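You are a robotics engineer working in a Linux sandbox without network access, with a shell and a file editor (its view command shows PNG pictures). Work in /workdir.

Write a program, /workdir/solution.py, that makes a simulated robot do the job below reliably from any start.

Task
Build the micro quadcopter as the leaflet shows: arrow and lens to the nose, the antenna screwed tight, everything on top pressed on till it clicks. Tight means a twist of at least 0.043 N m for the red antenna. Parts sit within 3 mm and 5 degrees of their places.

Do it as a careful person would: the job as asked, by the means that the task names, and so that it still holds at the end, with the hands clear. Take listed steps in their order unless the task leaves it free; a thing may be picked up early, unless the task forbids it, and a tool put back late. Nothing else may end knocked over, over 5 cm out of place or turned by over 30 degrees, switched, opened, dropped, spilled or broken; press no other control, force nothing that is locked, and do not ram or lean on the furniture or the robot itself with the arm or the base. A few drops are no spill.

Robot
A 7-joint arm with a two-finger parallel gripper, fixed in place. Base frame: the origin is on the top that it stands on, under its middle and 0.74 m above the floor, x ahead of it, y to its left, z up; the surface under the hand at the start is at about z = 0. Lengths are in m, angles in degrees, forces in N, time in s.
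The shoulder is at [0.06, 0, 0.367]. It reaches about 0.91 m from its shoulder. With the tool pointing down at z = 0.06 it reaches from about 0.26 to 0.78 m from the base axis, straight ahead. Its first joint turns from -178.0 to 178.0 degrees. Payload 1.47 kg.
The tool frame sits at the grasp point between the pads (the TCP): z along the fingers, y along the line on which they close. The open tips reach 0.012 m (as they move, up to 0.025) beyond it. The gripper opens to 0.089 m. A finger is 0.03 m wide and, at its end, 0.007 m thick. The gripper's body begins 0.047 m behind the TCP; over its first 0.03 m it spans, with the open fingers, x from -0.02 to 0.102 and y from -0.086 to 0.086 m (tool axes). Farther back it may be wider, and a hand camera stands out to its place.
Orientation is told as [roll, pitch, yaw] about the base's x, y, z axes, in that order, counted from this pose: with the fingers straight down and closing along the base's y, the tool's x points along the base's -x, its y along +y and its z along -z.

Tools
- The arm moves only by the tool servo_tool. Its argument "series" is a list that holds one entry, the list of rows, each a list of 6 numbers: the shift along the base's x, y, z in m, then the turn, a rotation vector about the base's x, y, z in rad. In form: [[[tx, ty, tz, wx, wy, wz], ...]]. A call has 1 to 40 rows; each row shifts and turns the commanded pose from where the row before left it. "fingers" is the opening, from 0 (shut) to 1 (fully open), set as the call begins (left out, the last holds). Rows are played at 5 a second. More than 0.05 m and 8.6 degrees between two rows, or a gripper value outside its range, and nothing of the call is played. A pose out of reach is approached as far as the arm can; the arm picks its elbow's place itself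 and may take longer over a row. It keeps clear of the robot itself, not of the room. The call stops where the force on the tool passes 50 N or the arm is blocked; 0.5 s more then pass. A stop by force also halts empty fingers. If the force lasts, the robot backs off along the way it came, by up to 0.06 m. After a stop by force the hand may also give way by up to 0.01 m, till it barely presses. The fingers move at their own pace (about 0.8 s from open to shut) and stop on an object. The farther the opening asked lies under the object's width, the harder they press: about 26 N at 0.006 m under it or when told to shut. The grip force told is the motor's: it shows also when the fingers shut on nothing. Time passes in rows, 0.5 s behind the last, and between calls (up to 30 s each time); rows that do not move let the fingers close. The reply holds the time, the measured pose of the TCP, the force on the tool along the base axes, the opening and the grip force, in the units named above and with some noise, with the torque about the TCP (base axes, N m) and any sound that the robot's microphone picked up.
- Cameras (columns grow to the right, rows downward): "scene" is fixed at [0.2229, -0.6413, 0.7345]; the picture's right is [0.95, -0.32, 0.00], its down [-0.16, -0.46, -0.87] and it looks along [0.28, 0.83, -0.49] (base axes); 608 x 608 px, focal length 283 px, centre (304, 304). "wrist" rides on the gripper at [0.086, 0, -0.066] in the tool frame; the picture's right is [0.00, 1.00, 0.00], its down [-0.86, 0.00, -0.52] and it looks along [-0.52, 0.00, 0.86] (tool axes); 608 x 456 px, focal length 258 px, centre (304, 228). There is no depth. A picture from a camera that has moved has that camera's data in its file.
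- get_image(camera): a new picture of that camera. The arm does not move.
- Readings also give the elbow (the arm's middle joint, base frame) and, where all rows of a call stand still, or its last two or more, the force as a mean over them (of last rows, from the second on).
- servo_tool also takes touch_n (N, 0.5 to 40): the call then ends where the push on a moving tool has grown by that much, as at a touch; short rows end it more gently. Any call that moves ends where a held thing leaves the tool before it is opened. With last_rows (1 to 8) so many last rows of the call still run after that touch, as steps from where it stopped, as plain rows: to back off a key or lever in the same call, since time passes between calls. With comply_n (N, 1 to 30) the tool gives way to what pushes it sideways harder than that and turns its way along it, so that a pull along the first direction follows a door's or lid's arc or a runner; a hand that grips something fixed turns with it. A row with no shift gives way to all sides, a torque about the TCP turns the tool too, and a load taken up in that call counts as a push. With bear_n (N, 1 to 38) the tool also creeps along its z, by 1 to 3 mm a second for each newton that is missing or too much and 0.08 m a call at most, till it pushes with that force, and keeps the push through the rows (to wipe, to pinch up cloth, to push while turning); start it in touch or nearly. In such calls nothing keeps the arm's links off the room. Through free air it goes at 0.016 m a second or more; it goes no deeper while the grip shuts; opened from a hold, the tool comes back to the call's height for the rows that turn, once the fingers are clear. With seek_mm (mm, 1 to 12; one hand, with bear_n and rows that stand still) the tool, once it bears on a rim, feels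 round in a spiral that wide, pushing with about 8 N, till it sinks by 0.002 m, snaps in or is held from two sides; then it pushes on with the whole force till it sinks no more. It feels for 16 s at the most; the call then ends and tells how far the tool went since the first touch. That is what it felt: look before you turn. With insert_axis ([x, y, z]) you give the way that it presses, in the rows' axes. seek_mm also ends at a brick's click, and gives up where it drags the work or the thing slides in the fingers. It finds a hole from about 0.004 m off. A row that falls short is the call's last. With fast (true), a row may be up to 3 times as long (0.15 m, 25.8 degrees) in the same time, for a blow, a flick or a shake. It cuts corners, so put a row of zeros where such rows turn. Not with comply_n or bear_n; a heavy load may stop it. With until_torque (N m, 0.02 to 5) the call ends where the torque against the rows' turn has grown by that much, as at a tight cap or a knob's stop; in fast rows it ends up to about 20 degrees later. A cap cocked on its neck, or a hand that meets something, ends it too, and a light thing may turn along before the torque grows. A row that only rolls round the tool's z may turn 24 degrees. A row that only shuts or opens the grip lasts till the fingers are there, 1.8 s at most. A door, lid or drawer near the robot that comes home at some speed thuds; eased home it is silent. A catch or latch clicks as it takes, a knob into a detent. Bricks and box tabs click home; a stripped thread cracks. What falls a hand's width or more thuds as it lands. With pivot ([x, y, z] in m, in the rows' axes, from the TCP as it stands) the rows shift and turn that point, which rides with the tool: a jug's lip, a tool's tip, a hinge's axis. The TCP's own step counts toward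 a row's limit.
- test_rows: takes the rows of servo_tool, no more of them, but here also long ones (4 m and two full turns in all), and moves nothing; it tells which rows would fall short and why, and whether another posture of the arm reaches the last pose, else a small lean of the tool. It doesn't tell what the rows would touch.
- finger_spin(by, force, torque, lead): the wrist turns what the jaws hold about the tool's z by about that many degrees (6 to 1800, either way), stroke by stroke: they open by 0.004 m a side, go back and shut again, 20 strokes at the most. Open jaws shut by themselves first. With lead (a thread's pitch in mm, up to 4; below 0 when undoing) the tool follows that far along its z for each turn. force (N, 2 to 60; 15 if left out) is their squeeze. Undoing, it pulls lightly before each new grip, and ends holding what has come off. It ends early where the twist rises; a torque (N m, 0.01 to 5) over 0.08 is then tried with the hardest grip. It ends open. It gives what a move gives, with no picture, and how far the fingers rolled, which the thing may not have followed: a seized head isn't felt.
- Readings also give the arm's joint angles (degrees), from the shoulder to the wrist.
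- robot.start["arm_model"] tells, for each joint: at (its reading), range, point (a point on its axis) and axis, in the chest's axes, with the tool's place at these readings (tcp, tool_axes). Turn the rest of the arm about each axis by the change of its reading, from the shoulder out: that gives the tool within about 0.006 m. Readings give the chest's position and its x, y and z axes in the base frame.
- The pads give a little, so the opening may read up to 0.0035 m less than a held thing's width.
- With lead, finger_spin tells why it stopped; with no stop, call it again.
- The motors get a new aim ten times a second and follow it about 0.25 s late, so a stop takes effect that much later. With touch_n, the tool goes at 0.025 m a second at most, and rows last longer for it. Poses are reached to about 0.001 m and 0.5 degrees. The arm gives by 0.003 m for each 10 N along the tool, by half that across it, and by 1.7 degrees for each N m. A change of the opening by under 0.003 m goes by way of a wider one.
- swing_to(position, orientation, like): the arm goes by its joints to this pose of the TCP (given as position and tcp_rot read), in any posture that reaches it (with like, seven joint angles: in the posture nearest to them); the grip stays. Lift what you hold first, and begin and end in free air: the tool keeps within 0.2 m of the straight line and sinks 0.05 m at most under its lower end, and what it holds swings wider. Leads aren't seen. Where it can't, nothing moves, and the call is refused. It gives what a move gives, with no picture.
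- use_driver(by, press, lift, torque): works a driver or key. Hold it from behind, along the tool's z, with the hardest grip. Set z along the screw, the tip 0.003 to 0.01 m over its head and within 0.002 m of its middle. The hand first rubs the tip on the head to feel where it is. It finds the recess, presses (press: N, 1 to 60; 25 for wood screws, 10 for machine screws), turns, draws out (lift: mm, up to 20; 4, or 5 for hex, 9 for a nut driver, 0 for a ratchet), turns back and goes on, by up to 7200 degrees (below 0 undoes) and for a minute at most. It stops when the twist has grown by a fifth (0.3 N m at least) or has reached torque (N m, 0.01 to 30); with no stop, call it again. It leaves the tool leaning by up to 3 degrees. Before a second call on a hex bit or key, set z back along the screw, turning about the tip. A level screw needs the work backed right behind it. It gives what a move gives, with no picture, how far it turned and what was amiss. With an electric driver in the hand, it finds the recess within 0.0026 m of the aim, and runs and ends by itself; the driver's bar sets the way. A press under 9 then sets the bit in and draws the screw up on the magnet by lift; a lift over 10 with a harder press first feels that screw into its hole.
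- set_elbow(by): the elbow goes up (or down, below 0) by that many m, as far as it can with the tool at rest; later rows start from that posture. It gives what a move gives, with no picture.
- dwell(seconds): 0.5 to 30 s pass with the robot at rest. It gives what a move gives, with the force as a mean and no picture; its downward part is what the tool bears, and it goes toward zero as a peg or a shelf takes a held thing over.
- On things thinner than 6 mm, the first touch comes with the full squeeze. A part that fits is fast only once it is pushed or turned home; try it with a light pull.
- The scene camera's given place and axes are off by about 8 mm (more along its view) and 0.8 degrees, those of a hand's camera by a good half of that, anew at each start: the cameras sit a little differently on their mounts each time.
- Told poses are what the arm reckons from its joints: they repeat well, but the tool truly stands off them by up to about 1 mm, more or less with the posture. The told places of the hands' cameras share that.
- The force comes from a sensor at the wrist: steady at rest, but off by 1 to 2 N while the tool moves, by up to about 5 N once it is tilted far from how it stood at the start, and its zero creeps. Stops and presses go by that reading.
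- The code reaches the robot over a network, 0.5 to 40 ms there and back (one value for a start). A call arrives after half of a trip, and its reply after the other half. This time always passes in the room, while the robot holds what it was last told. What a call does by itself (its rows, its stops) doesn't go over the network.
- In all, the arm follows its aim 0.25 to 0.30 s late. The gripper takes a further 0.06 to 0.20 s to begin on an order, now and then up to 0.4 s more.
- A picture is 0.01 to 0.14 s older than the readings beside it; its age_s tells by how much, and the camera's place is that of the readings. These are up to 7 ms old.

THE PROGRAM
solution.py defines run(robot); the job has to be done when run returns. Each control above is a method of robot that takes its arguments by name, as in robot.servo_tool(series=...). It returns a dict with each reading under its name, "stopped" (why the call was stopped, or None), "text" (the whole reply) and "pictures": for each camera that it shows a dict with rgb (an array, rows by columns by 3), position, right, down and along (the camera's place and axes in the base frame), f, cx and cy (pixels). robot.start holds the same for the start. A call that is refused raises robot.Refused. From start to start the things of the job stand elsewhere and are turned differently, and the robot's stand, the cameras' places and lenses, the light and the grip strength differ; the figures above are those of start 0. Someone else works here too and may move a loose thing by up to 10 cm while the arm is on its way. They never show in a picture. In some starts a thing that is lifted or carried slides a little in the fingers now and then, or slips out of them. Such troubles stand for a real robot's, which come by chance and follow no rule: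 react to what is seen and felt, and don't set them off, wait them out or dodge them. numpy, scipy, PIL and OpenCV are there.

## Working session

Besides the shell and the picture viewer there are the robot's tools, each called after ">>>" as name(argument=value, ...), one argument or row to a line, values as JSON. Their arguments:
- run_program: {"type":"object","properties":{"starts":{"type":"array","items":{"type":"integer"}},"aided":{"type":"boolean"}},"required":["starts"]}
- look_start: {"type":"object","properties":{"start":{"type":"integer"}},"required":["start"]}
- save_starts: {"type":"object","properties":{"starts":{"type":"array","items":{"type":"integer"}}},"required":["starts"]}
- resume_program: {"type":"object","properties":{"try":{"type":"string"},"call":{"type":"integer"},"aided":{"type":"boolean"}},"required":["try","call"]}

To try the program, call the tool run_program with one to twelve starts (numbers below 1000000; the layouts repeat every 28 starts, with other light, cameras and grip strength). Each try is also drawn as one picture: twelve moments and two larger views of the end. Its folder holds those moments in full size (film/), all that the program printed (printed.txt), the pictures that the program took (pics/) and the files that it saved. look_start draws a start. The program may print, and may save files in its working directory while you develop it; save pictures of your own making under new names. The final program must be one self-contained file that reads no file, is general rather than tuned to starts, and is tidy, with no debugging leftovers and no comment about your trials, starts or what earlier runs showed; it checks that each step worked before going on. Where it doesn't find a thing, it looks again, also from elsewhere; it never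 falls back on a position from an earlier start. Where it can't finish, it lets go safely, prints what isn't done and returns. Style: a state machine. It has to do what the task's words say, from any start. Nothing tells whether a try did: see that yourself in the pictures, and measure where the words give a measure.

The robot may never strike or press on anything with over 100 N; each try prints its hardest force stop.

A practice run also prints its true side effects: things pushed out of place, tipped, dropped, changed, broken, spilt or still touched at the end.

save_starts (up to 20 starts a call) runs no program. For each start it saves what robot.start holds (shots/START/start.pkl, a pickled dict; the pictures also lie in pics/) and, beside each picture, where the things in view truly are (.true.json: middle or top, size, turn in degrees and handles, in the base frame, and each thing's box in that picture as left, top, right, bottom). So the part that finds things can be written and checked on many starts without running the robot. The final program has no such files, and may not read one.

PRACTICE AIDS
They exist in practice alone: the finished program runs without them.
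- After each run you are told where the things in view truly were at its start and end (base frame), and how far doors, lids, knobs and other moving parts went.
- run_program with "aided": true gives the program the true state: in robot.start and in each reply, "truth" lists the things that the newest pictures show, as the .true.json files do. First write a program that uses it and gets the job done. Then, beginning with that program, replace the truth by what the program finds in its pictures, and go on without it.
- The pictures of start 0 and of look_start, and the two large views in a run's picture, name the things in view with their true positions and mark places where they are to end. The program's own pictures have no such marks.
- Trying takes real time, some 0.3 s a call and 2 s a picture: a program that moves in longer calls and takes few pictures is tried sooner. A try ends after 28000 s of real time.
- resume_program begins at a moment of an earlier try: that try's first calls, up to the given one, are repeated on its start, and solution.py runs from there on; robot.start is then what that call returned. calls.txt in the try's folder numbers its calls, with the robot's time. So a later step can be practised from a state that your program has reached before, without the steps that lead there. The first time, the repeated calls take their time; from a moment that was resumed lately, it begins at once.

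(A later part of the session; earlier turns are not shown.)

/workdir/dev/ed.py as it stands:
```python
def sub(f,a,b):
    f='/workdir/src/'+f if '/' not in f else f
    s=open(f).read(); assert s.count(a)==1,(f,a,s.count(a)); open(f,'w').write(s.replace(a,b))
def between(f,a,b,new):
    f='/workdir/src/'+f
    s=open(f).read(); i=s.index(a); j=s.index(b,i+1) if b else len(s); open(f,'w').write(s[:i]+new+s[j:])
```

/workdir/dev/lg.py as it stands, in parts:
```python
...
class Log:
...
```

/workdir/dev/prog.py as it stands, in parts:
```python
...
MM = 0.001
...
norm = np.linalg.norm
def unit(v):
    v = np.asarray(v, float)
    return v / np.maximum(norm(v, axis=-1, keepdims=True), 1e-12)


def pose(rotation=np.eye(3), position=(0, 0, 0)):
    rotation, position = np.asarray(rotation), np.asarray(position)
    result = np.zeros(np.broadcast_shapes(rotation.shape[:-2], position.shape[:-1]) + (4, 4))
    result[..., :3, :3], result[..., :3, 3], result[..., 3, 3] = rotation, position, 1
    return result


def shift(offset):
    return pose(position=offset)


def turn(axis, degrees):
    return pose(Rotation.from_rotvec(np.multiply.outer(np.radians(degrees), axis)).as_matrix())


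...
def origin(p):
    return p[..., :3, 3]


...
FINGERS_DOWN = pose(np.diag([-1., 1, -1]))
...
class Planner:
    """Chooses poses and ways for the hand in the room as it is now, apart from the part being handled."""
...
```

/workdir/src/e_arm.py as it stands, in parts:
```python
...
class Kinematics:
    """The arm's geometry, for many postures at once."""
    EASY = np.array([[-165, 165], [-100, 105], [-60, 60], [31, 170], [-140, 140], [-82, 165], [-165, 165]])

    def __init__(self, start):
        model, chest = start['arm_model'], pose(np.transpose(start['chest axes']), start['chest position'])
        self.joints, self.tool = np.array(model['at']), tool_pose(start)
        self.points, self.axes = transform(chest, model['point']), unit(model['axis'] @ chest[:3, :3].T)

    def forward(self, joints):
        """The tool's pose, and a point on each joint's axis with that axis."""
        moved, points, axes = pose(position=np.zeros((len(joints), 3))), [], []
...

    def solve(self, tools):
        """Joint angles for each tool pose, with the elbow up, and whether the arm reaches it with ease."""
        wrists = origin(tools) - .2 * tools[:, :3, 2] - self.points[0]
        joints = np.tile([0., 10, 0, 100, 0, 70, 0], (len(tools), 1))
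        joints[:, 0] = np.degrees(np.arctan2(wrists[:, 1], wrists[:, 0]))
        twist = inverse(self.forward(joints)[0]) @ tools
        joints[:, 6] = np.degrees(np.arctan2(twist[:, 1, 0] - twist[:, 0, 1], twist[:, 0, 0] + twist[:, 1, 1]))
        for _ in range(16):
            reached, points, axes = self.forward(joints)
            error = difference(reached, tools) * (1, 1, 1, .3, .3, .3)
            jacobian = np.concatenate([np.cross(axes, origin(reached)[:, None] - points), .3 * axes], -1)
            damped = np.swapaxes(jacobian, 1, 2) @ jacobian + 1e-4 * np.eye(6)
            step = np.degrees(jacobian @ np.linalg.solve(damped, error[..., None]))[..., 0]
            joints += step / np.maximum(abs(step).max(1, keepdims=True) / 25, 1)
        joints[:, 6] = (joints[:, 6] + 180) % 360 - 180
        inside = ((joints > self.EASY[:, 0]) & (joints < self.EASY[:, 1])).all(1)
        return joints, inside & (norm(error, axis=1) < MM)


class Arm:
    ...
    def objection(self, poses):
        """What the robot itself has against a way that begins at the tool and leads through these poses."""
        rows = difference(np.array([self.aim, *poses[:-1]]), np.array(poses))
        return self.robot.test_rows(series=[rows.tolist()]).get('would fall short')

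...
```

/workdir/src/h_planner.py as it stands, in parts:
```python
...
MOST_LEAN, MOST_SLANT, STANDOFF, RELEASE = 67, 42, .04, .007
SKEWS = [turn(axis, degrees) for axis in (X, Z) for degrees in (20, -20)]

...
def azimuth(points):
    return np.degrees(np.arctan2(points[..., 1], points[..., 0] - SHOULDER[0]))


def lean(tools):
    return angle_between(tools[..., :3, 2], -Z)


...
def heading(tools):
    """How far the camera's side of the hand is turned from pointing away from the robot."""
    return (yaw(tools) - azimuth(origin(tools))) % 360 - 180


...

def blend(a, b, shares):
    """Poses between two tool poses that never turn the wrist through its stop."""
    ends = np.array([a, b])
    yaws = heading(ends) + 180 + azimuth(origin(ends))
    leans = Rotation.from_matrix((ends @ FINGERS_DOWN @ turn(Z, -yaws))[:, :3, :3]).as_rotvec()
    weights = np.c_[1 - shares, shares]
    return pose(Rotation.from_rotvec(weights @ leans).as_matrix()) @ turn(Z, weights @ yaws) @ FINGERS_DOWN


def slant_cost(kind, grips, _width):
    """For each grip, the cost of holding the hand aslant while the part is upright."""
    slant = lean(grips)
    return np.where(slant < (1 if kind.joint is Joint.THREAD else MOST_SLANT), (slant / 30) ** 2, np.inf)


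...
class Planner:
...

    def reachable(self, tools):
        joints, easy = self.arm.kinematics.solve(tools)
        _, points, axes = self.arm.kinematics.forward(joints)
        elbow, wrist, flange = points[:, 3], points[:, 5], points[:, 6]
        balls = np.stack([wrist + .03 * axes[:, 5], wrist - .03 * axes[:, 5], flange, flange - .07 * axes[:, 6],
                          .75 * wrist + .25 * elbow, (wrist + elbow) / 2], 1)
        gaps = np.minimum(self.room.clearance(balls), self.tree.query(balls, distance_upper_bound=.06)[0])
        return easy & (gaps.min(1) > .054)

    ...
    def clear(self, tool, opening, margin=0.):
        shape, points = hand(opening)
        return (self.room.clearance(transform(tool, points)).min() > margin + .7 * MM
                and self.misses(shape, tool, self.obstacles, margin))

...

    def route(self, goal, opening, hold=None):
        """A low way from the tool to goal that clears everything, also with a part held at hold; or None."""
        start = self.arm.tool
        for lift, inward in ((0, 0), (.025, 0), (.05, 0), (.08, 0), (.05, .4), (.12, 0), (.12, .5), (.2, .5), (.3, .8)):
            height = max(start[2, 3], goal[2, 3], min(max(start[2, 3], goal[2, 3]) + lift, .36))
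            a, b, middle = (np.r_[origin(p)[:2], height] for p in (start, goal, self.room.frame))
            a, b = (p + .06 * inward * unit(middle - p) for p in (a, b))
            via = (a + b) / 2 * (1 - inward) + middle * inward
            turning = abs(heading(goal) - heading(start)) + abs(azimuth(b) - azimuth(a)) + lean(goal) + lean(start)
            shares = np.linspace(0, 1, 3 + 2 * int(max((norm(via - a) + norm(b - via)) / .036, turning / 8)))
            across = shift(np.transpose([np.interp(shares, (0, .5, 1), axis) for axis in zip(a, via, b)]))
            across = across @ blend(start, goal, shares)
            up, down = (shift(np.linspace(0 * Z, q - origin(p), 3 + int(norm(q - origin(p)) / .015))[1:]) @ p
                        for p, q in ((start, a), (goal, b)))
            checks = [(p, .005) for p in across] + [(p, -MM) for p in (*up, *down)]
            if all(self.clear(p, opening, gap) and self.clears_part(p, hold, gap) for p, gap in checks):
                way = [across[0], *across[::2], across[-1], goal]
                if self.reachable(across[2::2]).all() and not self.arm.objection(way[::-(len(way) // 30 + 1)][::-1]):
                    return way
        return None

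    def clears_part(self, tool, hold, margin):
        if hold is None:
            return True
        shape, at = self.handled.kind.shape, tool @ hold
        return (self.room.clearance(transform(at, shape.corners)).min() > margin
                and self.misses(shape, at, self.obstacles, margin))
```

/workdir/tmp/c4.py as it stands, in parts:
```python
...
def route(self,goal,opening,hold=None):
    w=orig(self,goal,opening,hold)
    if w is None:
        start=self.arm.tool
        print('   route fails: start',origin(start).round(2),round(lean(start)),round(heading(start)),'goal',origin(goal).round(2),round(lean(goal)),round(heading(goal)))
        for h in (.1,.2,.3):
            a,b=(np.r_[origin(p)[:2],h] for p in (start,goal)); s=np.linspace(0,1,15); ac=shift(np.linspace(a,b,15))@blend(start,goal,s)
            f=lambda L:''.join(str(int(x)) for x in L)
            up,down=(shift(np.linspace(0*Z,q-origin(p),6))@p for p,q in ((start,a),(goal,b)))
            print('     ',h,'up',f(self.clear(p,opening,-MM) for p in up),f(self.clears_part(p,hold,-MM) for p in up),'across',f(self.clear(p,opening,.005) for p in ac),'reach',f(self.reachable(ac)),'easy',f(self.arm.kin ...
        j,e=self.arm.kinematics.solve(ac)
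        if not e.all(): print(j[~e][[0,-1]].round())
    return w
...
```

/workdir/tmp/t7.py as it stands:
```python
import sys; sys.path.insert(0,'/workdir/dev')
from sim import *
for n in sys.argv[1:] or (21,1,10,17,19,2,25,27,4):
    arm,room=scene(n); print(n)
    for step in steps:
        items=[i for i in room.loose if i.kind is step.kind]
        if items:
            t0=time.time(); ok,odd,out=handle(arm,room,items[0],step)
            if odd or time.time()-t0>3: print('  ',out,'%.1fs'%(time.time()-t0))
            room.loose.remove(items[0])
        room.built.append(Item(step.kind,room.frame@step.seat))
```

```bash
cd /workdir && python - <<'EOF'
import sys; sys.path.insert(0,'/workdir/dev')
from lg import *
L=Log('015_start8'); print(L.start['arm_model']['range'])
EOF
grep -h "test_rows" runs/015_start*/trace.txt | sed 's/.*test_rows//; s/[0-9.]\+/N/g' | sort | uniq -c | sort -rn | head; grep -n -B12 -m1 "test_rows" runs/015_start21/trace.txt | cut -c1-220
```

```text
[[-175.0, 175.0], [-116.0, 118.0], [-175.0, 175.0], [-3.0, 181.0], [-175.0, 175.0], [-95.0, 178.0], [-175.0, 175.0]]
    156  row N (row N: joint N at its end (N is at the shoulder); short by N m and N degrees; another posture of the arm reaches the last pose)
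    144  row N, N, N (row N: joint N at its end (N is at the shoulder); short by N m and N degrees; another posture of the arm reaches the last pose)
     87  row N, N, N, N (row N: joint N at its end (N is at the shoulder); short by N m and N degrees; another posture of the arm reaches the last pose)
     42  row N, N, N, N, N (row N: joint N at its end (N is at the shoulder); short by N m and N degrees; another posture of the arm reaches the last pose)
     33  row N, N, N, N, N, N (row N: joint N at its end (N is at the shoulder); short by N m and N degrees; another posture of the arm reaches the last pose)
     30  row N, N (row N: joint N at its end (N is at the shoulder); short by N m and N degrees; another posture of the arm reaches the last pose)
     17  row N, N, N, N, N, N, N (row N: joint N at its end (N is at the shoulder); short by N m and N degrees; another posture of the arm reaches the last pose)
      8  row N, N, N, N, N, N, N, N, N, N (row N: joint N at its end (N is at the shoulder); short by N m and N degrees; another posture of the arm reaches the last pose)
      4  row N, N, N, N, N, N, N, N, N (row N: joint N at its end (N is at the shoulder); short by N m and N degrees; another posture of the arm reaches the last pose)
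      3  row N, N, N, N, N, N, N, N (row N: joint N, N at its end (N is at the shoulder); short by N m and N degrees; another posture of the arm reaches the last pose)
335-  #281 t=529.0 servo_tool 21 {'touch_n': 10} p=[0.5258, 0.2378, 0.0677] rot=[0.2, 0.7, -164.3] F=[0.3, -1.0, 1.1] w=0.0567 g=27.8 STOP stopped in row 19: the force on the tool changed by as much as was asked; the com
336-  #282 t=530.1 servo_tool 1 {'fingers': 0.731} p=[0.5251, 0.2384, 0.0677] rot=[0.2, 0.7, -164.3] F=[0.4, 0.0, -0.2] w=0.0648 g=0.1
337-  #283 t=531.7 servo_tool 5 {} p=[0.5244, 0.239, 0.1078] rot=[0.2, 0.7, -164.3] F=[0.2, -0.3, 0.2] w=0.0648 g=0.0
338-== check #283 t=531.7 tries=0 built=7 duct (525.2,237.2,38.8) tilt 0.2 yaw 0.2 score 0.55
339-  #284 image
340-  on_seat True clicked=True score 0.59 off (0.2,-0.3,1.5) tilt 0.1 yaw -0.1
341-== choose #284 t=531.7 tries=0 built=8 
342-== survey #284 t=531.7 tries=0 built=8 
343-  #286 t=535.5 servo_tool 15 {'fingers': 1.0} p=[0.3247, 0.395, 0.2348] rot=[0.2, -0.1, -135.0] F=[0.3, -0.6, 0.0] w=0.0889 g=0.1
344-  #287 image
345-  #289 t=538.5 servo_tool 12 {'fingers': 1.0} p=[0.4944, 0.172, 0.2343] rot=[-0.2, -0.3, -179.9] F=[0.1, 0.2, 0.1] w=0.0889 g=0.0
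346-  #290 image
347:  #291 test_rows row 10 (row 10: joint 1 at its end (1 is at the shoulder); short by 0.026 m and 6.0 degrees; another posture of the arm reaches the last pose)
```

```bash
cd /workdir && python - <<'EOF'
import sys; sys.path.insert(0,'dev')
from ed import *
sub('e_arm.py',"""    EASY = np.array([[-165, 165], [-100, 105], [-60, 60], [31, 170], [-140, 140], [-82, 165], [-165, 165]])
""","""    # The joint ranges that keep off the stops, and off the stretched elbow and wrist: at rest, and in passing.
    EASY = np.array([[-165, 165], [-100, 105], [-60, 60], [31, 170], [-130, 130], [14, 165], [-160, 160]])
    PASSING = np.array([[-170, 170], [-105, 110], [-60, 60], [28, 174], [-140, 140], [6, 170], [-172, 172]])
""")
sub('e_arm.py','''    def solve(self, tools):
        """Joint angles for each tool pose, with the elbow up, and whether the arm reaches it with ease."""''','''    def solve(self, tools, limits=EASY):
        """Joint angles for each tool pose, with the elbow up, and whether they reach it within the limits."""''')
sub('e_arm.py',"((joints > self.EASY[:, 0]) & (joints < self.EASY[:, 1]))","((joints > limits[:, 0]) & (joints < limits[:, 1]))")
sub('h_planner.py','''    def reachable(self, tools):
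        joints, easy = self.arm.kinematics.solve(tools)
''','''    def reachable(self, tools, limits=Kinematics.EASY):
        joints, easy = self.arm.kinematics.solve(tools, limits)
        easy &= abs(joints[:, 6] + heading(tools)) < 150
''')
between('h_planner.py','def blend(','def slant_cost(','''def blend(a, b, shares, uprightness):
    """Attitudes between those of two tool poses, which never turn the wrist through its stop."""
    ends = np.array([a, b])
    yaws = heading(ends) + 180 + azimuth(origin(ends))
    leans = Rotation.from_matrix((ends @ FINGERS_DOWN @ turn(Z, -yaws))[:, :3, :3]).as_rotvec()
    weights = np.c_[1 - shares, shares]
    leaning = Rotation.from_rotvec((1 - uprightness[:, None]) * weights @ leans)
    return pose(leaning.as_matrix()) @ turn(Z, weights @ yaws) @ FINGERS_DOWN


''')
between('h_planner.py','    def route(','    def clears_part(','''    def detour(self, start, goal, lift, inward, righting):
        """Poses that lead up, across and down, with the gap to keep at each.

        The way rises by lift, bends toward the frame by the share inward, and rights the hand by that share.
        """
        low = max(start[2, 3], goal[2, 3])
        a, b, middle = (np.r_[origin(p)[:2], max(low, min(low + lift, .36))] for p in (start, goal, self.room.frame))
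        a, b = (p + .06 * inward * unit(middle - p) for p in (a, b))
        via = (a + b) / 2 * (1 - inward) + middle * inward
        turning = abs(heading(goal) - heading(start)) + abs(azimuth(b) - azimuth(a)) + lean(goal) + lean(start)
        across = 2 + 2 * int(max((norm(via - a) + norm(b - via)) / .036, turning / 8))
        up, down = (2 + 2 * int(norm(q - origin(p)) / .03) for p, q in ((start, a), (goal, b)))
        stages = np.cumsum([0, up, across // 2, across // 2, down])
        along = partial(np.interp, np.arange(stages[-1] + 1), stages)
        points = np.transpose([along(axis) for axis in zip(origin(start), a, via, b, origin(goal))])
        poses = shift(points) @ blend(start, goal, along([0, 0, .5, 1, 1]), righting * along([0, 1, 1, 1, 0]))
        return poses, np.where(along([0, 1, 1, 1, 0]) < 1, -MM, .005)

    def route(self, goal, opening, hold=None):
        """A low way from the tool to goal that clears everything, also with a part held at hold; or None."""
        start = self.arm.tool
        for detour in DETOURS:
            poses, gaps = (column[1:] for column in self.detour(start, goal, *detour))
            if all(self.clear(p, opening, gap) and self.clears_part(p, hold, gap) for p, gap in zip(poses, gaps)):
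                way = poses[1::2]
                if (self.reachable(way[1:], Kinematics.PASSING).all()
                        and not self.arm.objection(way[::-(len(way) // 30 + 1)][::-1])):
                    return list(way)
        return None

''')
sub('h_planner.py',"SKEWS = [","""DETOURS = [(0, 0, 0), (.025, 0, 0), (.05, 0, 0), (.05, 0, .5), (.08, 0, 0), (.08, 0, .7), (.05, .4, 0), (.12, 0, 0),
           (.12, 0, 1), (.12, .5, 1), (.2, .5, 1), (.3, .8, 1)]
SKEWS = [""")
EOF
./build.sh; sed -i 's/^        for h in (.1,.2,.3):/        for h in ():/; s/^        j,e=self.arm.kinematics.solve(ac)//; s/^        if not e.all.*//' tmp/c4.py; python tmp/c4.py | cut -c1-260; python tmp/t7.py
```

```text
tmp/bad_1_104.pkl 2 [0.26 0.02 0.  ] [-0.33  0.49 -0.81]
   (True, 'orange r0.69 tilt143: [w11+18 lean9 slant152 head24] SKEW down lean0 tilt160 drop0 ->179 [w11+16 lean0 slant180 head-3] down lean0 tilt180 drop0 ->180 [w11+16 lean50 slant130 head-62] down lean64 tilt65 drop0 ->0 [w11+16 lean0 slant0 head56]')
tmp/bad_1_110.pkl 21 [-0.08 -0.19 -0.02] [-0.47  0.88  0.08]
   (False, 'antenn r0.49 tilt85: NOGRIP')
tmp/bad_1_13.pkl 19 [-0.07  0.12  0.02] [-0.05  0.02 -1.  ]
   (True, 'cover r0.60 tilt177: [w38+16 lean2 slant180 head-135] down lean0 tilt180 drop0 ->180 [w62+16 lean50 slant130 head-80] down lean34 tilt95 drop0 ->90 [w62+16 lean40 slant50 head-56] down lean50 tilt0 drop0 ->0 [w38+16 lean0 slant0 head-47]')
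tmp/bad_1_141.pkl 2 [0.19 0.14 0.01] [-0.01  0.   -1.  ]
   (True, 'batter r0.70 tilt179: [w57+16 lean19 slant160 head39] down lean29 tilt130 drop0 ->89 [w57+16 lean0 slant89 head145] down lean64 tilt25 drop0 ->0 [w16+16 lean0 slant0 head-23]')
tmp/bad_1_26.pkl 10 [ 0.3   0.02 -0.01] [-0.39  0.06 -0.92]
   (False, 'orange r0.85 tilt156: NOGRIP')
tmp/bad_1_3.pkl 19 [-0.14 -0.05  0.  ] [ 0.11  0.58 -0.81]
   (True, 'orange r0.47 tilt143: [w49+16 lean7 slant140 head7] down lean0 tilt140 drop0 ->143 [w49+16 lean64 slant80 head54] down lean40 tilt39 drop15 ->0 [w11+16 lean0 slant0 head-32]')
tmp/bad_1_37.pkl 25 [-0.1  -0.18  0.  ] [ 0.14 -0.99  0.  ]
   (True, 'duct r0.44 tilt89: [w58+16 lean40 slant50 head-105] down lean45 tilt4 drop0 ->0 [w58+16 lean0 slant0 head17]')
tmp/bad_1_46.pkl 21 [ 0.31  0.   -0.02] [ 0.05  1.   -0.  ]
   (False, 'orange r0.85 tilt90: NOGRIP')
tmp/bad_1_97.pkl 25 [-0.33  0.03 -0.02] [ 0. -1. -0.]
   (True, 'camera r0.43 tilt90: [w18+16 lean19 slant110 head-18] down lean19 tilt90 drop0 ->90 [w18+16 lean10 slant80 head4] down lean45 tilt34 drop0 ->0 [w18+16 lean0 slant0 head63]')
tmp/bad_2_115.pkl 25 [ 0.08 -0.15 -0.01] [-0.01 -0.   -1.  ]
   (False, 'orange r0.58 tilt179: NOGRIP')
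tmp/bad_2_129.pkl 10 [ 0.18 -0.06  0.02] [-0.99  0.14 -0.  ]
   (True, 'duct r0.70 tilt90: [w58+16 lean53 slant40 head0] down lean30 tilt9 drop0 ->0 [w58+16 lean0 slant0 head1]')
tmp/bad_2_24.pkl 27 [-0.31 -0.01 -0.01] [ 0.36 -0.46 -0.81]
   (False, 'orange r0.45 tilt144: NOGRIP')
tmp/bad_2_29.pkl 4 [-0.05 -0.18  0.  ] [-0.8 -0.6 -0. ]
   (True, 'duct r0.48 tilt90: [w58+16 lean50 slant39 head-14]')
tmp/bad_2_62.pkl 2 [ 0.2  -0.14  0.02] [ 0.51  0.04 -0.86]
   (True, 'cover r0.59 tilt149: [w62+16 lean49 slant99 head-145] down lean54 tilt45 drop0 ->0 [w38+16 lean0 slant0 head36]')
tmp/bad_2_76.pkl 19 [ 0.34 -0.11 -0.01] [-0.32  0.5  -0.81]
   (True, 'orange r0.81 tilt143: [w11+18 lean9 slant152 head-76] SKEW down lean0 tilt160 drop0 ->179 [w11+16 lean0 slant180 head1] down lean0 tilt180 drop0 ->180 [w11+16 lean50 slant130 head-117] down lean64 tilt65 drop0 ->0 [w11+16 lean0 slant0 head61]')
21
   camera r0.86 tilt180: [w18+16 lean29 slant150 head5] down lean14 tilt135 drop0 ->90 [w18+16 lean10 slant80 head14] down lean45 tilt34 drop0 ->0 [w18+16 lean0 slant0 head-86] 1.0s
   duct r0.52 tilt32: [w58+16 lean32 slant0 head-2] 0.8s
   orange r0.88 tilt0: [w11+16 lean30 slant30 head-11] 0.5s
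   orange r0.86 tilt0: [w11+16 lean29 slant29 head44] 0.5s
1
   camera r0.50 tilt0: [w18+7 lean30 slant29 head-27] 1.6s
   duct r0.41 tilt26: [w58+16 lean26 slant0 head-5] NOROUTE NOCARRY 2.1s
   green  r0.55 tilt47: [w11+16 lean37 slant9 head70] 0.5s
10
   flight r0.58 tilt32: [w32+7 lean26 slant20 head22] 0.9s
   batter r0.83 tilt180: [w57+16 lean10 slant170 head-20] down lean45 tilt124 drop0 ->90 [w57+16 lean60 slant30 head-79] 0.8s
   orange r0.65 tilt89: [w11+16 lean6 slant90 head-3] down lean50 tilt40 drop0 ->0 [w11+16 lean9 slant9 head-27] 0.8s
17
   camera r0.52 tilt0: [w18+16 lean30 slant30 head-36] 1.5s
   cover r0.58 tilt47: [w38+7 lean45 slant9 head52] 0.5s
   batter r0.74 tilt90: [w57+16 lean20 slant70 head-81] down lean45 tilt25 drop0 ->0 [w16+16 lean0 slant0 head-32] 0.6s
   orange r0.67 tilt158: [w11+7 lean8 slant160 head-16] down lean0 tilt160 drop0 ->179 [w11+16 lean49 slant130 head-117] down lean64 tilt65 drop0 ->0 [w11+16 lean0 slant0 head61] 1.9s
19
   flight r0.56 tilt31: [w32+16 lean31 slant0 head12] 1.3s
   cover r0.85 tilt29: [w62+16 lean20 slant49 head-1] down lean49 tilt0 drop0 ->0 [w38+16 lean0 slant0 head-47] 1.1s
   orange r0.60 tilt34: [w11+11 lean39 slant9 head-85] 0.5s
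2
   antenn r0.39 tilt92: [w17+16 lean32 slant59 head-46] down lean59 tilt0 drop0 ->0 [w17+16 lean0 slant0 head6] 1.4s
   green  r0.42 tilt0: [w11+16 lean39 slant40 head27] 0.5s
25
   flight r0.82 tilt180: [w32+16 lean10 slant170 head-7] down lean9 tilt180 drop0 ->180 [w32+16 lean50 slant130 head-130] down lean64 tilt65 drop0 ->0 [w32+16 lean0 slant0 head-25] 4.1s
   antenn r0.44 tilt0: [w17+16 lean10 slant9 head-4] down lean9 tilt0 drop0 ->0 [w17+16 lean0 slant0 head-6] 1.6s
   duct r0.39 tilt0: [w58+16 lean29 slant29 head-1] 0.7s
   green  r0.85 tilt0: [w11+16 lean30 slant30 head-133] 0.7s
27
   cover r0.64 tilt38: [w38+16 lean28 slant9 head-87] 0.4s
   antenn r0.40 tilt0: [w17+16 lean9 slant9 head-1] NOROUTE down lean9 tilt0 drop0 ->0 [w17+16 lean0 slant0 head-3] 2.8s
   duct r0.40 tilt0: [w58+16 lean19 slant20 head15] NOROUTE NOCARRY 2.6s
   duct r0.50 tilt31: [w58+16 lean31 slant0 head13] 0.9s
   orange r0.56 tilt92: [w11+16 lean14 slant89 head-19] down lean64 tilt25 drop0 ->0 [w11+16 lean0 slant0 head-17] 1.0s
4
   flight r0.88 tilt0: [w32+16 lean29 slant29 head29] down lean29 tilt0 drop0 ->0 [w32+16 lean0 slant0 head-32] 1.2s
   cover r0.84 tilt30: [w62+26 lean21 slant52 head-117] SKEW down lean45 tilt4 drop0 ->0 [w38+16 lean0 slant0 head-32] 1.3s
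   batter r0.81 tilt180: [w57+16 lean9 slant170 head-9] down lean45 tilt124 drop0 ->90 [w57+16 lean60 slant29 head58] down lean14 tilt15 drop0 ->0 [w16+16 lean0 slant0 head87] 1.3s
   antenn r0.44 tilt0: [w17+16 lean10 slant9 head-3] down lean9 tilt0 drop0 ->0 [w17+16 lean0 slant0 head-2] 1.7s
   green  r0.42 tilt0: [w11+16 lean19 slant19 head53] NOROUTE NOCARRY 2.6s
```

```bash
cd /workdir && cat > tmp/c5.py <<'EOF'
import sys; sys.path.insert(0,'/workdir/dev')
from sim import *
orig=Planner.route
def route(self,goal,opening,hold=None):
    w=orig(self,goal,opening,hold)
    if w is None:
        start=self.arm.tool
        print('   route fails: start',origin(start).round(2),round(lean(start)),round(heading(start)),'goal',origin(goal).round(2),round(lean(goal)),round(heading(goal)), self.arm.kinematics.solve(np.array([start,goal]))[0].round().tolist())
        f=lambda L:''.join(str(int(x)) for x in L)
        for d in DETOURS[:9:2]:
            P,g=self.detour(start,goal,*d)
            print('     ',d,f(self.clear(p,opening,gg) for p,gg in zip(P,g)),f(self.arm.kinematics.solve(P,Kinematics.PASSING)[1]),f(self.reachable(P,Kinematics.PASSING)))
    return w
Planner.route=route
exec(open('tmp/t7.py').read().replace('from sim import *',''))
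EOF
python tmp/c5.py 1 27 4 | cut -c1-220
```

```text
1
   camera r0.50 tilt0: [w18+7 lean30 slant29 head-27] 1.7s
   route fails: start [0.26 0.14 0.1 ] 20 99 goal [0.25 0.1  0.08] 26 -2 [[35.0, 4.0, 0.0, 156.0, 1.0, 40.0, -100.0], [40.0, 1.0, -20.0, 172.0, 94.0, 25.0, -100.0]]
      (0, 0, 0) 111111111111111111111111111111111111111111111 111111111111111111111111110000000000000000001 111111111111100000000000000000000000000000000
      (0.05, 0, 0) 111111111111111111111111111111111111111111111111111 111111111111111111111111111000000000000000000000001 111111111111000000000000000000000000000000000000000
      (0.08, 0, 0) 1111111111111111111111111111111111111111111111111111111 1111111111111111111111111111111000000000000000000000001 1111111111111111100000000000000000000000000000000000000
      (0.05, 0.4, 0) 111111111111111111111111111111111111111111111111111 111111111111111111111111111111111111111100000000011 111111111111111111111111111111111000000000000000000
      (0.12, 0, 1) 1111111111111111111111111111111111111111111111111111111111111 1111111111111111111111111111111111111111111111111110000000001 1111000000000000000000000000000000000000000000000000000000000
   route fails: start [0.25 0.1  0.08] 26 -2 goal [0.48 0.32 0.1 ] 0 -23 [[40.0, 1.0, -20.0, 172.0, 94.0, 25.0, -100.0], [38.0, 31.0, 0.0, 116.0, -0.0, 33.0, 23.0]]
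      (0, 0, 0) 11111111111111100001111 10011111111111111111111 00000011111111111111111
      (0.05, 0, 0) 11111111111111111111111111111 10000000011111111111111111111 00000000000001111111111111111
      (0.08, 0, 0) 111111111111111111111111111111111 100000000000111111111111111111111 000000000000000111111111111111111
      (0.05, 0.4, 0) 111111111111111111111111111 110000001111111111111111111 000000000011111111111111111
      (0.12, 0, 1) 1111111111111111111111111111111111111 1000000000111111111111111111111111111 0000000000000111111111111111111111111
   duct r0.41 tilt26: [w58+16 lean26 slant0 head-5] NOROUTE NOCARRY 2.5s
   green  r0.55 tilt47: [w11+16 lean37 slant9 head70] 0.5s
27
   cover r0.64 tilt38: [w38+16 lean28 slant9 head-87] 0.4s
   route fails: start [0.19 0.23 0.13] 20 90 goal [0.18 0.2  0.13] 10 -2 [[60.0, 1.0, 0.0, 153.0, 0.0, 46.0, -91.0], [59.0, -11.0, -0.0, 167.0, 1.0, 34.0, 1.0]]
      (0, 0, 0) 1111111111111111111111111111111111111 1111111111111111111111111111111111111 1111111111111111111111111111000000000
      (0.05, 0, 0) 11111111111111111111111111111111111111111 11111111111111111111111111111111111111111 11111111111111111111111111111111100000000
      (0.08, 0, 0) 111111111111111111111111111111111111111111111 111111111111111111111111111111111111111111111 111111111111111111111111111111111111111100000
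      (0.05, 0.4, 0) 11111111111111111111111111111111111111111 11111111111111111111111111111111111111111 11111111111111111111111111111111111110000
      (0.12, 0, 1) 11111111111111111111111111111111111111111111111111111 11111111111111111111111111111111111111111111111111111 11111111111111111111111111111111111111111110000000000
   antenn r0.40 tilt0: [w17+16 lean9 slant9 head-1] NOROUTE down lean9 tilt0 drop0 ->0 [w17+16 lean0 slant0 head-3] 3.1s
   route fails: start [0.25 0.1  0.09] 20 92 goal [0.23 0.09 0.07] 20 15 [[28.0, 2.0, 0.0, 162.0, 1.0, 35.0, -93.0], [29.0, 5.0, -0.0, 166.0, -9.0, 28.0, -4.0]]
      (0, 0, 0) 11111111111111111111111111111111111 11111111111111111111111111111111111 11111111111111111111111111111110010
      (0.05, 0, 0) 11111111111111111111111111111111111111111 11111111111111111111111111111111111111111 11111111111111111000000000000000000000010
      (0.08, 0, 0) 111111111111111111111111111111111111111111111 111111111111111111111111111111111111111111111 111111111111111111111110000000000000000000010
      (0.05, 0.4, 0) 11111111111111111111111111111111111111111 11111111111111111111111111111111111111111 11111111111111111111111111111111111011110
      (0.12, 0, 1) 111111111111111111111100000011111111111111111111111 111111111000000000000000000000000000000000000001111 111000000000000000000000000000000000000000000000000
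   route fails: start [0.23 0.09 0.07] 20 15 goal [0.43 0.23 0.1 ] 20 -78 [[29.0, 5.0, -0.0, 166.0, -9.0, 28.0, -4.0], [21.0, 23.0, 6.0, 129.0, 28.0, 38.0, 47.0]]
      (0, 0, 0) 1111111111111111111111111111111111111111111 1111111111111111111111111111111111111111111 0010011111111111111111111111111111111111111
      (0.05, 0, 0) 11111111111111111111111111111111111111111111111 11111111111111111111111111111111111111111111111 01000000001111111111111111111111111111111111111
      (0.08, 0, 0) 111111111111111111111111111111111111111111111111111 111111111111111111111111111111111111111111111111111 010000000011111111111111111111111111111111111111111
      (0.05, 0.4, 0) 11111111111111111111111111111111111111111111111 11111111111111111111111111111111111111111111111 01110011111111111111111111111111111111111111111
      (0.12, 0, 1) 11111111111111111111111111111111111111111111111111111111111 11111000000000001111111111111111111111111111111111111111111 00000000000000000000011111111111111111111111111111111111111
   duct r0.40 tilt0: [w58+16 lean19 slant20 head15] NOROUTE NOCARRY 3.3s
   duct r0.50 tilt31: [w58+16 lean31 slant0 head13] 0.8s
   orange r0.56 tilt92: [w11+16 lean14 slant89 head-19] down lean64 tilt25 drop0 ->0 [w11+16 lean0 slant0 head-17] 1.0s
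4
   flight r0.88 tilt0: [w32+16 lean29 slant29 head29] down lean29 tilt0 drop0 ->0 [w32+16 lean0 slant0 head-32] 1.2s
   cover r0.84 tilt30: [w62+26 lean21 slant52 head-117] SKEW down lean45 tilt4 drop0 ->0 [w38+16 lean0 slant0 head-32] 1.4s
   batter r0.81 tilt180: [w57+16 lean9 slant170 head-9] down lean45 tilt124 drop0 ->90 [w57+16 lean60 slant29 head58] down lean14 tilt15 drop0 ->0 [w16+16 lean0 slant0 head87] 1.3s
   antenn r0.44 tilt0: [w17+16 lean10 slant9 head-3] down lean9 tilt0 drop0 ->0 [w17+16 lean0 slant0 head-2] 1.8s
   route fails: start [0.27 0.11 0.09] 20 -102 goal [0.25 0.1  0.07] 20 53 [[28.0, 7.0, -0.0, 158.0, -1.0, 36.0, 103.0], [35.0, 6.0, 1.0, 166.0, -34.0, 27.0, -14.0]]
      (0, 0, 0) 1111111111111111111111111111111111111111111111111111111 1111111111111111111111111111111111111111111111111111111 1111111111111111111111111111111111111111110000000000000
      (0.05, 0, 0) 1111111111111111111111111111111111111111111111111111111111111 1111111111111111111111111111111111111111111111111111111111111 1111111111111111111111111111000000000000000000000000000000000
      (0.08, 0, 0) 11111111111111111111111111111111111111111111111111111111111111111 11111111111111111111111111111111111111111111111111111111111111111 11111111111111111111111111111110000000000000000000000000000000000
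      (0.05, 0.4, 0) 1111111111111111111111111111111111111111111111111111111111111 1111111111111111111111111111111111111111111111111111111111111 1111111111111111111111111111111111111111111111111111100000000
      (0.12, 0, 1) 111111111111111111111111111111111111111111111111111111111111111111111 111111111111111111111111111111111111111000000000000000000000000011111 1111000000000000000000000000000000000000000000000000000000000
   route fails: start [0.25 0.1  0.07] 20 53 goal [0.38 0.32 0.1 ] 20 -45 [[35.0, 6.0, 1.0, 166.0, -34.0, 27.0, -14.0], [38.0, 29.0, 3.0, 117.0, 15.0, 50.0, 29.0]]
      (0, 0, 0) 11111111111111111111111111111111111111111111111 11111111111111111111111111111111111111111111111 00000000111111111111111111111111111111111111111
      (0.05, 0, 0) 111111111111111111111111111111111111111111111111111 111111111111111111111111111111111111111111111111111 000000000000111111111111111111111111111111111111111
      (0.08, 0, 0) 1111111111111111111111111111111111111111111111111111111 1111111111111111111111111111111111111111111111111111111 0000000000000111111111111111111111111111111111111111111
      (0.05, 0.4, 0) 1111111111111111111111111111111111111111111111111 1111111111111111111111111111111111111111111111111 0000000011111111111111111111111111111111111111111
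      (0.12, 0, 1) 111111111111111111111111111111111111111111111111111111111111111 111111000000011111111111111111111111111111111111111111111111111 000000000000000000011111111111111111111111111111111111111111111
   green  r0.42 tilt0: [w11+16 lean19 slant19 head53] NOROUTE NOCARRY 3.5s
```

```bash
cd /workdir && ls && wc -l src/* && cat src/h_planner.py
```

```text
build.sh
dev
mk.sh
pics
runs
shots
solution.py
src
start0
tmp
tr.sh
  310 src/a_geometry.py
   69 src/b_models.py
  238 src/c_vision.py
   93 src/d_search.py
  151 src/e_arm.py
  116 src/f_parts.py
  274 src/g_room.py
  286 src/h_planner.py
  450 src/i_builder.py
 1987 total


# ----------------------------------------------------------------------------------------- planner

SHOULDER = np.array([.06, 0, .367])
MOST_LEAN, MOST_SLANT, STANDOFF, RELEASE = 67, 42, .04, .007
DETOURS = [(0, 0, 0), (.025, 0, 0), (.05, 0, 0), (.05, 0, .5), (.08, 0, 0), (.08, 0, .7), (.05, .4, 0), (.12, 0, 0),
           (.12, 0, 1), (.12, .5, 1), (.2, .5, 1), (.3, .8, 1)]
SKEWS = [turn(axis, degrees) for axis in (X, Z) for degrees in (20, -20)]


class Setback(Exception):
    """Something went wrong that a fresh try may put right."""


def azimuth(points):
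    return np.degrees(np.arctan2(points[..., 1], points[..., 0] - SHOULDER[0]))


def lean(tools):
    return angle_between(tools[..., :3, 2], -Z)


def yaw(tools):
    twist = tools @ FINGERS_DOWN
    return np.degrees(np.arctan2(twist[..., 1, 0] - twist[..., 0, 1], twist[..., 0, 0] + twist[..., 1, 1]))


def heading(tools):
    """How far the camera's side of the hand is turned from pointing away from the robot."""
    return (yaw(tools) - azimuth(origin(tools))) % 360 - 180


def strain(tools):
    return .6 * (lean(tools) / 40) ** 2 + .4 * (heading(tools) / 110) ** 2


def blend(a, b, shares, uprightness):
    """Attitudes between those of two tool poses, which never turn the wrist through its stop."""
    ends = np.array([a, b])
    yaws = heading(ends) + 180 + azimuth(origin(ends))
    leans = Rotation.from_matrix((ends @ FINGERS_DOWN @ turn(Z, -yaws))[:, :3, :3]).as_rotvec()
    weights = np.c_[1 - shares, shares]
    leaning = Rotation.from_rotvec((1 - uprightness[:, None]) * weights @ leans)
    return pose(leaning.as_matrix()) @ turn(Z, weights @ yaws) @ FINGERS_DOWN


def slant_cost(kind, grips, _width):
    """For each grip, the cost of holding the hand aslant while the part is upright."""
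    slant = lean(grips)
    return np.where(slant < (1 if kind.joint is Joint.THREAD else MOST_SLANT), (slant / 30) ** 2, np.inf)


def ways_down(kind, grips, width, most_tilt=180):
    """For each grip, the best way to put the part down: its cost, the tool's direction that is then up, and
    the part's direction that is up once it lies.

    Where the hand keeps a part from lying flat, it is let go on an edge from which it falls the right way.
    """
    corners, tips = kind.shape.corners[ConvexHull(kind.shape.corners).vertices], np.arange(0, 75, 5)
    costs, ups, rests = np.full(len(grips), np.inf), np.zeros((len(grips), 3)), np.zeros((len(grips), 3))
    for rest, sense in product([r for r in kind.rests if angle_between(r, Z) <= most_tilt], (1, -1)):
        flat = rest @ grips[:, :3, :3]
        k = np.nonzero(abs(flat[:, 1]) < .25)[0]
        up = flat[k] @ turn(Y, sense * tips)[:, :3, :3]
        own_up = np.einsum('nij,tnj->tni', grips[k, :3, :3], up)
        lowest = (own_up @ corners.T).min(-1)
        rising = np.diff(kind.balance * own_up[..., 2] - lowest, axis=0, append=-np.inf) > 0
        falls_right = np.logical_and.accumulate(rising) | (tips == 0)[:, None]
        room = (up @ hand(width)[0].corners.T).min(-1) + (own_up * origin(grips[k])).sum(-1) - lowest
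        leaning = angle_between(-up, Z)
        cost = angle_between(rest, Z) / 12 + tips[:, None] / 20 + (leaning / 50) ** 2 + 4 * ramp(-room, -.001, .015)
        cost[~falls_right | (leaning > MOST_LEAN) | (room < (0 if kind.joint is Joint.THREAD else -.015))] = np.inf
        best = cost.argmin(0), np.arange(len(k))
        better = cost[best] < costs[k]
        costs[k[better]], ups[k[better]], rests[k[better]] = cost[best][better], up[best][better], rest
    return costs, ups, rests


def moving_cost(kind, grips, width):
    """For each grip, the cost of putting the part down elsewhere, if need be just as it hangs."""
    return np.minimum(ways_down(kind, grips, width)[0], 20)


@dataclass
class Grip:
    tool: np.ndarray   # in the part's frame, as the fingers begin to close
    held: np.ndarray   # the same, once they have turned the part square
    width: float
    opening: float
    way: np.ndarray    # from the grip to where the hand waits
    direct: bool = False   # whether the part can go to its seat in this grip


class Planner:
    """Chooses poses and ways for the hand in the room as it is now, apart from the part being handled."""

    def __init__(self, arm, room, handled=None):
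        self.arm, self.room, self.handled = arm, room, handled
        self.obstacles = room.obstacles(but=handled)
        self.tree = KDTree(self.obstacles[:, :3])

    def reachable(self, tools, limits=Kinematics.EASY):
        joints, easy = self.arm.kinematics.solve(tools, limits)
        easy &= abs(joints[:, 6] + heading(tools)) < 150
        _, points, axes = self.arm.kinematics.forward(joints)
        elbow, wrist, flange = points[:, 3], points[:, 5], points[:, 6]
        balls = np.stack([wrist + .03 * axes[:, 5], wrist - .03 * axes[:, 5], flange, flange - .07 * axes[:, 6],
                          .75 * wrist + .25 * elbow, (wrist + elbow) / 2], 1)
        gaps = np.minimum(self.room.clearance(balls), self.tree.query(balls, distance_upper_bound=.06)[0])
        return easy & (gaps.min(1) > .054)

    @staticmethod
    def misses(shape, at, obstacles, margin):
        local = transform(inverse(at), obstacles[:, :3])
        near = ((local > shape.corners.min(0) - .015) & (local < shape.corners.max(0) + .015)).all(1)
        return not near.any() or (shape.distance(local[near]) - obstacles[near, 3]).min() > margin

    def clear(self, tool, opening, margin=0.):
        shape, points = hand(opening)
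        return (self.room.clearance(transform(tool, points)).min() > margin + .7 * MM
                and self.misses(shape, tool, self.obstacles, margin))

    def way_out(self, tool, opening, part):
        """A short straight way by which the open hand can come to a part or leave it, or None."""
        closing, cloud = tool[:3, 1], part.cloud
        up, own = unit(Z - closing[2] * closing), np.c_[cloud, np.full(len(cloud), MM)]
        for way in STANDOFF * np.array([up, -tool[:3, 2], *turn(closing, [35, -35])[:, :3, :3] @ up]):
            poses = shift(np.outer([0, .2, .5, 1], way)) @ tool
            if (all(self.clear(p, opening) and self.misses(hand(opening)[0], p, own, 0) for p in poses)
                    and self.room.furniture(cloud + way).min() > 2 * MM):
                return way
        return None

    def seat_for(self, step, grip, width, margin=0.):
        """Of the seats that are alike, one that the hand can take the part to, and the way out; or None."""
        if lean(grip) > (4 if step.kind.joint is Joint.THREAD else MOST_SLANT + 5):
            return None
        seats = self.room.frame @ step.seats
        for seat in seats[np.argsort(strain(seats @ grip))[:3]]:
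            tools = shift(np.outer([0, .008, .018, .03], Z)) @ seat @ grip
            if all(self.clear(tool, width, margin) for tool in tools):
                way = self.way_out(shift(-margin * Z) @ tools[0], width + RELEASE, Item(step.kind, seat))
                if way is not None and self.reachable(tools[:1])[0]:
                    return inverse(self.room.frame) @ seat, way
        return None

    def grips(self, item, extra_cost, failed=(), skews=(pose(),)):
        """Yields the grips that the hand can take on a part, the cheapest first."""
        options = []
        for pinch, skew in product(item.kind.pinches, skews):
            tips = shift(fingertip(pinch.width) * Z)
            grips = pinch.tools @ tips @ skew @ inverse(tips)
            tools = item.pose @ grips
            k = np.nonzero(lean(tools) < MOST_LEAN)[0]
            k = k[self.room.clearance(transform(tools[k], hand(pinch.width)[0].corners)).min(1) > .7 * MM]
            costs = pinch.costs[k] + strain(tools[k]) + extra_cost(item.kind, pinch.tools[k], pinch.width)
            for other in failed if len(k) else []:
                costs += 1.5 * ramp(-apart(other, tools[k])[1], -45, -5)
            options += [(cost, grips[i], pinch.tools[i], pinch.width) for cost, i in zip(costs, k) if cost < np.inf]
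        options.sort(key=lambda option: option[0])
        gaps = (.016, .011, .007) if len(skews) == 1 else (.026, .018)
        for first in range(0, len(options), 200):
            batch = options[first:first + 200]
            tools = item.pose @ np.array([option[1] for option in batch])
            for k in np.nonzero(self.reachable(tools))[0]:
                _, grip, held, width = batch[k]
                for opening in np.minimum(np.add(gaps, width), FULL_OPENING) if self.clear(tools[k], width) else ():
                    way = self.way_out(tools[k], opening, item)
                    if way is not None:
                        yield Grip(grip, held, width, opening, way)
                        break

    def righting_grips(self, item, failed=()):
        """Yields the grips in which a part can be put down upright, or at least nearer to that."""
        most_tilt = max(angle_between(item.pose[:3, 2], Z) - 45, 0)
        return self.grips(item, lambda *grips: ways_down(*grips, most_tilt)[0], failed)

    def grip_for(self, step, failed):
        """A grip that takes the handled part to the step's seat, else one to put it down better; or None."""
        item = self.handled
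        for grip in islice(self.grips(item, slant_cost, failed), 150) if step else ():
            if self.seat_for(step, grip.tool, grip.width):
                return replace(grip, direct=True)
        return next(chain(self.righting_grips(item, failed), self.grips(item, moving_cost, failed),
                          self.grips(item, moving_cost, failed, SKEWS)), None)

    def free_spots(self):
        """Open places on the board or in front of it, at an easy reach, the best first."""
        local = np.vstack([grid(np.arange(-.24, .25, .02), np.arange(-.1, .07, .02), [0]),
                           grid(np.arange(-.3, .31, .02), [-.185], [0])])
        spots = transform(self.room.jig, local[abs(local[:, :2]).max(1) > .11])
        spots[:, 2] = self.room.ground_height(spots)
        space = np.minimum(self.tree.query(spots)[0], self.room.furniture(spots + .07 * Z) - .03)
        reach = norm((spots - SHOULDER)[:, :2], axis=1)
        merit = np.minimum(space, .085) - .15 * np.maximum(abs(reach - .5) - .06, 0) - .015 * (spots[:, 2] == 0)
        return spots[np.argsort(-merit)][space[np.argsort(-merit)] > .04]

    def rests(self, grip, width):
        """Yields tool poses for putting the handled part down in the open, the way out, and how it then lies."""
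        kind = self.handled.kind
        (cost,), (up,), (rest,) = ways_down(kind, grip[None], width)
        attitude = align(up, Z) if cost < np.inf else FINGERS_DOWN
        part = attitude @ inverse(grip)
        hands = np.vstack([hand(opening)[0].corners for opening in (width, width + 2 * RELEASE)])
        lowest = min(transform(part, kind.shape.corners)[:, 2].min(), transform(attitude, hands)[:, 2].min() - MM)
        centred = shift([*-origin(part @ shift(kind.shape.middle))[:2], -lowest]) @ attitude
        lying = (align(part[:3, :3] @ rest, Z) if cost < np.inf else pose()) @ pose(part[:3, :3])
        lying = lying @ shift(-kind.shape.middle)
        lying = shift(-transform(lying, kind.shape.corners)[:, 2].min() * Z) @ lying
        for spot in self.free_spots()[:40]:
            places = shift(spot) @ turn(Z, np.arange(0, 360, 20))
            places = places[self.reachable(places @ centred)]
            for place in places[np.argsort(strain(places @ centred))]:
                way = self.way_out(place @ centred, width + 2 * RELEASE, Item(kind, place @ centred @ inverse(grip)))
                if way is not None:
                    yield place @ centred, way, Item(kind, place @ lying)

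    def rest_for(self, grip, width):
        """The tool's pose for putting the handled part down so that it can be righted, and the way out."""
        first = None
        for tool, way, lying in islice(self.rests(grip, width), 0, 120, 3):
            if lying.pose[2, 2] > .9 or len(list(islice(self.righting_grips(lying), 4))) == 4:
                return tool, way
            first = first or (tool, way)
        if first is None:
            raise Setback(f'no room to put the {self.handled.kind.name} down')
        return first

    def viewpoints(self, target, distance, earlier):
        """Yields tool poses that put target in the middle of the picture, unlike the earlier views."""
        mount = self.arm.mount
        outward = np.cross(unit((target - SHOULDER) * (1, 1, 0)), Z)
        attitudes = turn(outward, [0, 20, 35, -20])[:, None] @ turn(Z, np.arange(0, 360, 15)) @ FINGERS_DOWN
        tools = shift(target) @ attitudes.reshape(-1, 4, 4) @ shift(-origin(mount @ shift(distance * Z)))
        eyes = origin(tools @ mount)
        costs = strain(tools) + 2 * ramp(angle_between(eyes - target, Z), 35, 60)
        costs += .002 * abs(heading(tools) - heading(self.arm.tool))
        for view in earlier:
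            costs += 2 * ramp(-angle_between(eyes - target, origin(view.camera) - target), -55, -10)
        marks = target + .012 * directions(8) * (1, 1, .3)
        for shape, at in self.room.bodies(but=self.handled)[1:] if self.handled else []:
            if norm(origin(at) - target) < .1:
                costs += [3 * (shape.cast(eye, transform(inverse(at), marks) - eye)[1] < 1).mean()
                          for eye in transform(inverse(at), eyes)]
        order = np.argsort(costs)
        for k in order[self.reachable(tools[order])]:
            if self.room.in_sight(eyes[k], target) and self.clear(tools[k], FULL_OPENING, .008):
                yield tools[k]

    def detour(self, start, goal, lift, inward, righting):
        """Poses that lead up, across and down, with the gap to keep at each.

        The way rises by lift, bends toward the frame by the share inward, and rights the hand by that share.
        """
        low = max(start[2, 3], goal[2, 3])
        a, b, middle = (np.r_[origin(p)[:2], max(low, min(low + lift, .36))] for p in (start, goal, self.room.frame))
        a, b = (p + .06 * inward * unit(middle - p) for p in (a, b))
        via = (a + b) / 2 * (1 - inward) + middle * inward
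        turning = abs(heading(goal) - heading(start)) + abs(azimuth(b) - azimuth(a)) + lean(goal) + lean(start)
        across = 2 + 2 * int(max((norm(via - a) + norm(b - via)) / .036, turning / 8))
        up, down = (2 + 2 * int(norm(q - origin(p)) / .03) for p, q in ((start, a), (goal, b)))
        stages = np.cumsum([0, up, across // 2, across // 2, down])
        along = partial(np.interp, np.arange(stages[-1] + 1), stages)
        points = np.transpose([along(axis) for axis in zip(origin(start), a, via, b, origin(goal))])
        poses = shift(points) @ blend(start, goal, along([0, 0, .5, 1, 1]), righting * along([0, 1, 1, 1, 0]))
        return poses, np.where(along([0, 1, 1, 1, 0]) < 1, -MM, .005)

    def route(self, goal, opening, hold=None):
        """A low way from the tool to goal that clears everything, also with a part held at hold; or None."""
        start = self.arm.tool
        for detour in DETOURS:
            poses, gaps = (column[1:] for column in self.detour(start, goal, *detour))
            if all(self.clear(p, opening, gap) and self.clears_part(p, hold, gap) for p, gap in zip(poses, gaps)):
                way = poses[1::2]
                if (self.reachable(way[1:], Kinematics.PASSING).all()
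                        and not self.arm.objection(way[::-(len(way) // 30 + 1)][::-1])):
                    return list(way)
        return None

    def clears_part(self, tool, hold, margin):
        if hold is None:
            return True
        shape, at = self.handled.kind.shape, tool @ hold
        return (self.room.clearance(transform(at, shape.corners)).min() > margin
                and self.misses(shape, at, self.obstacles, margin))
```

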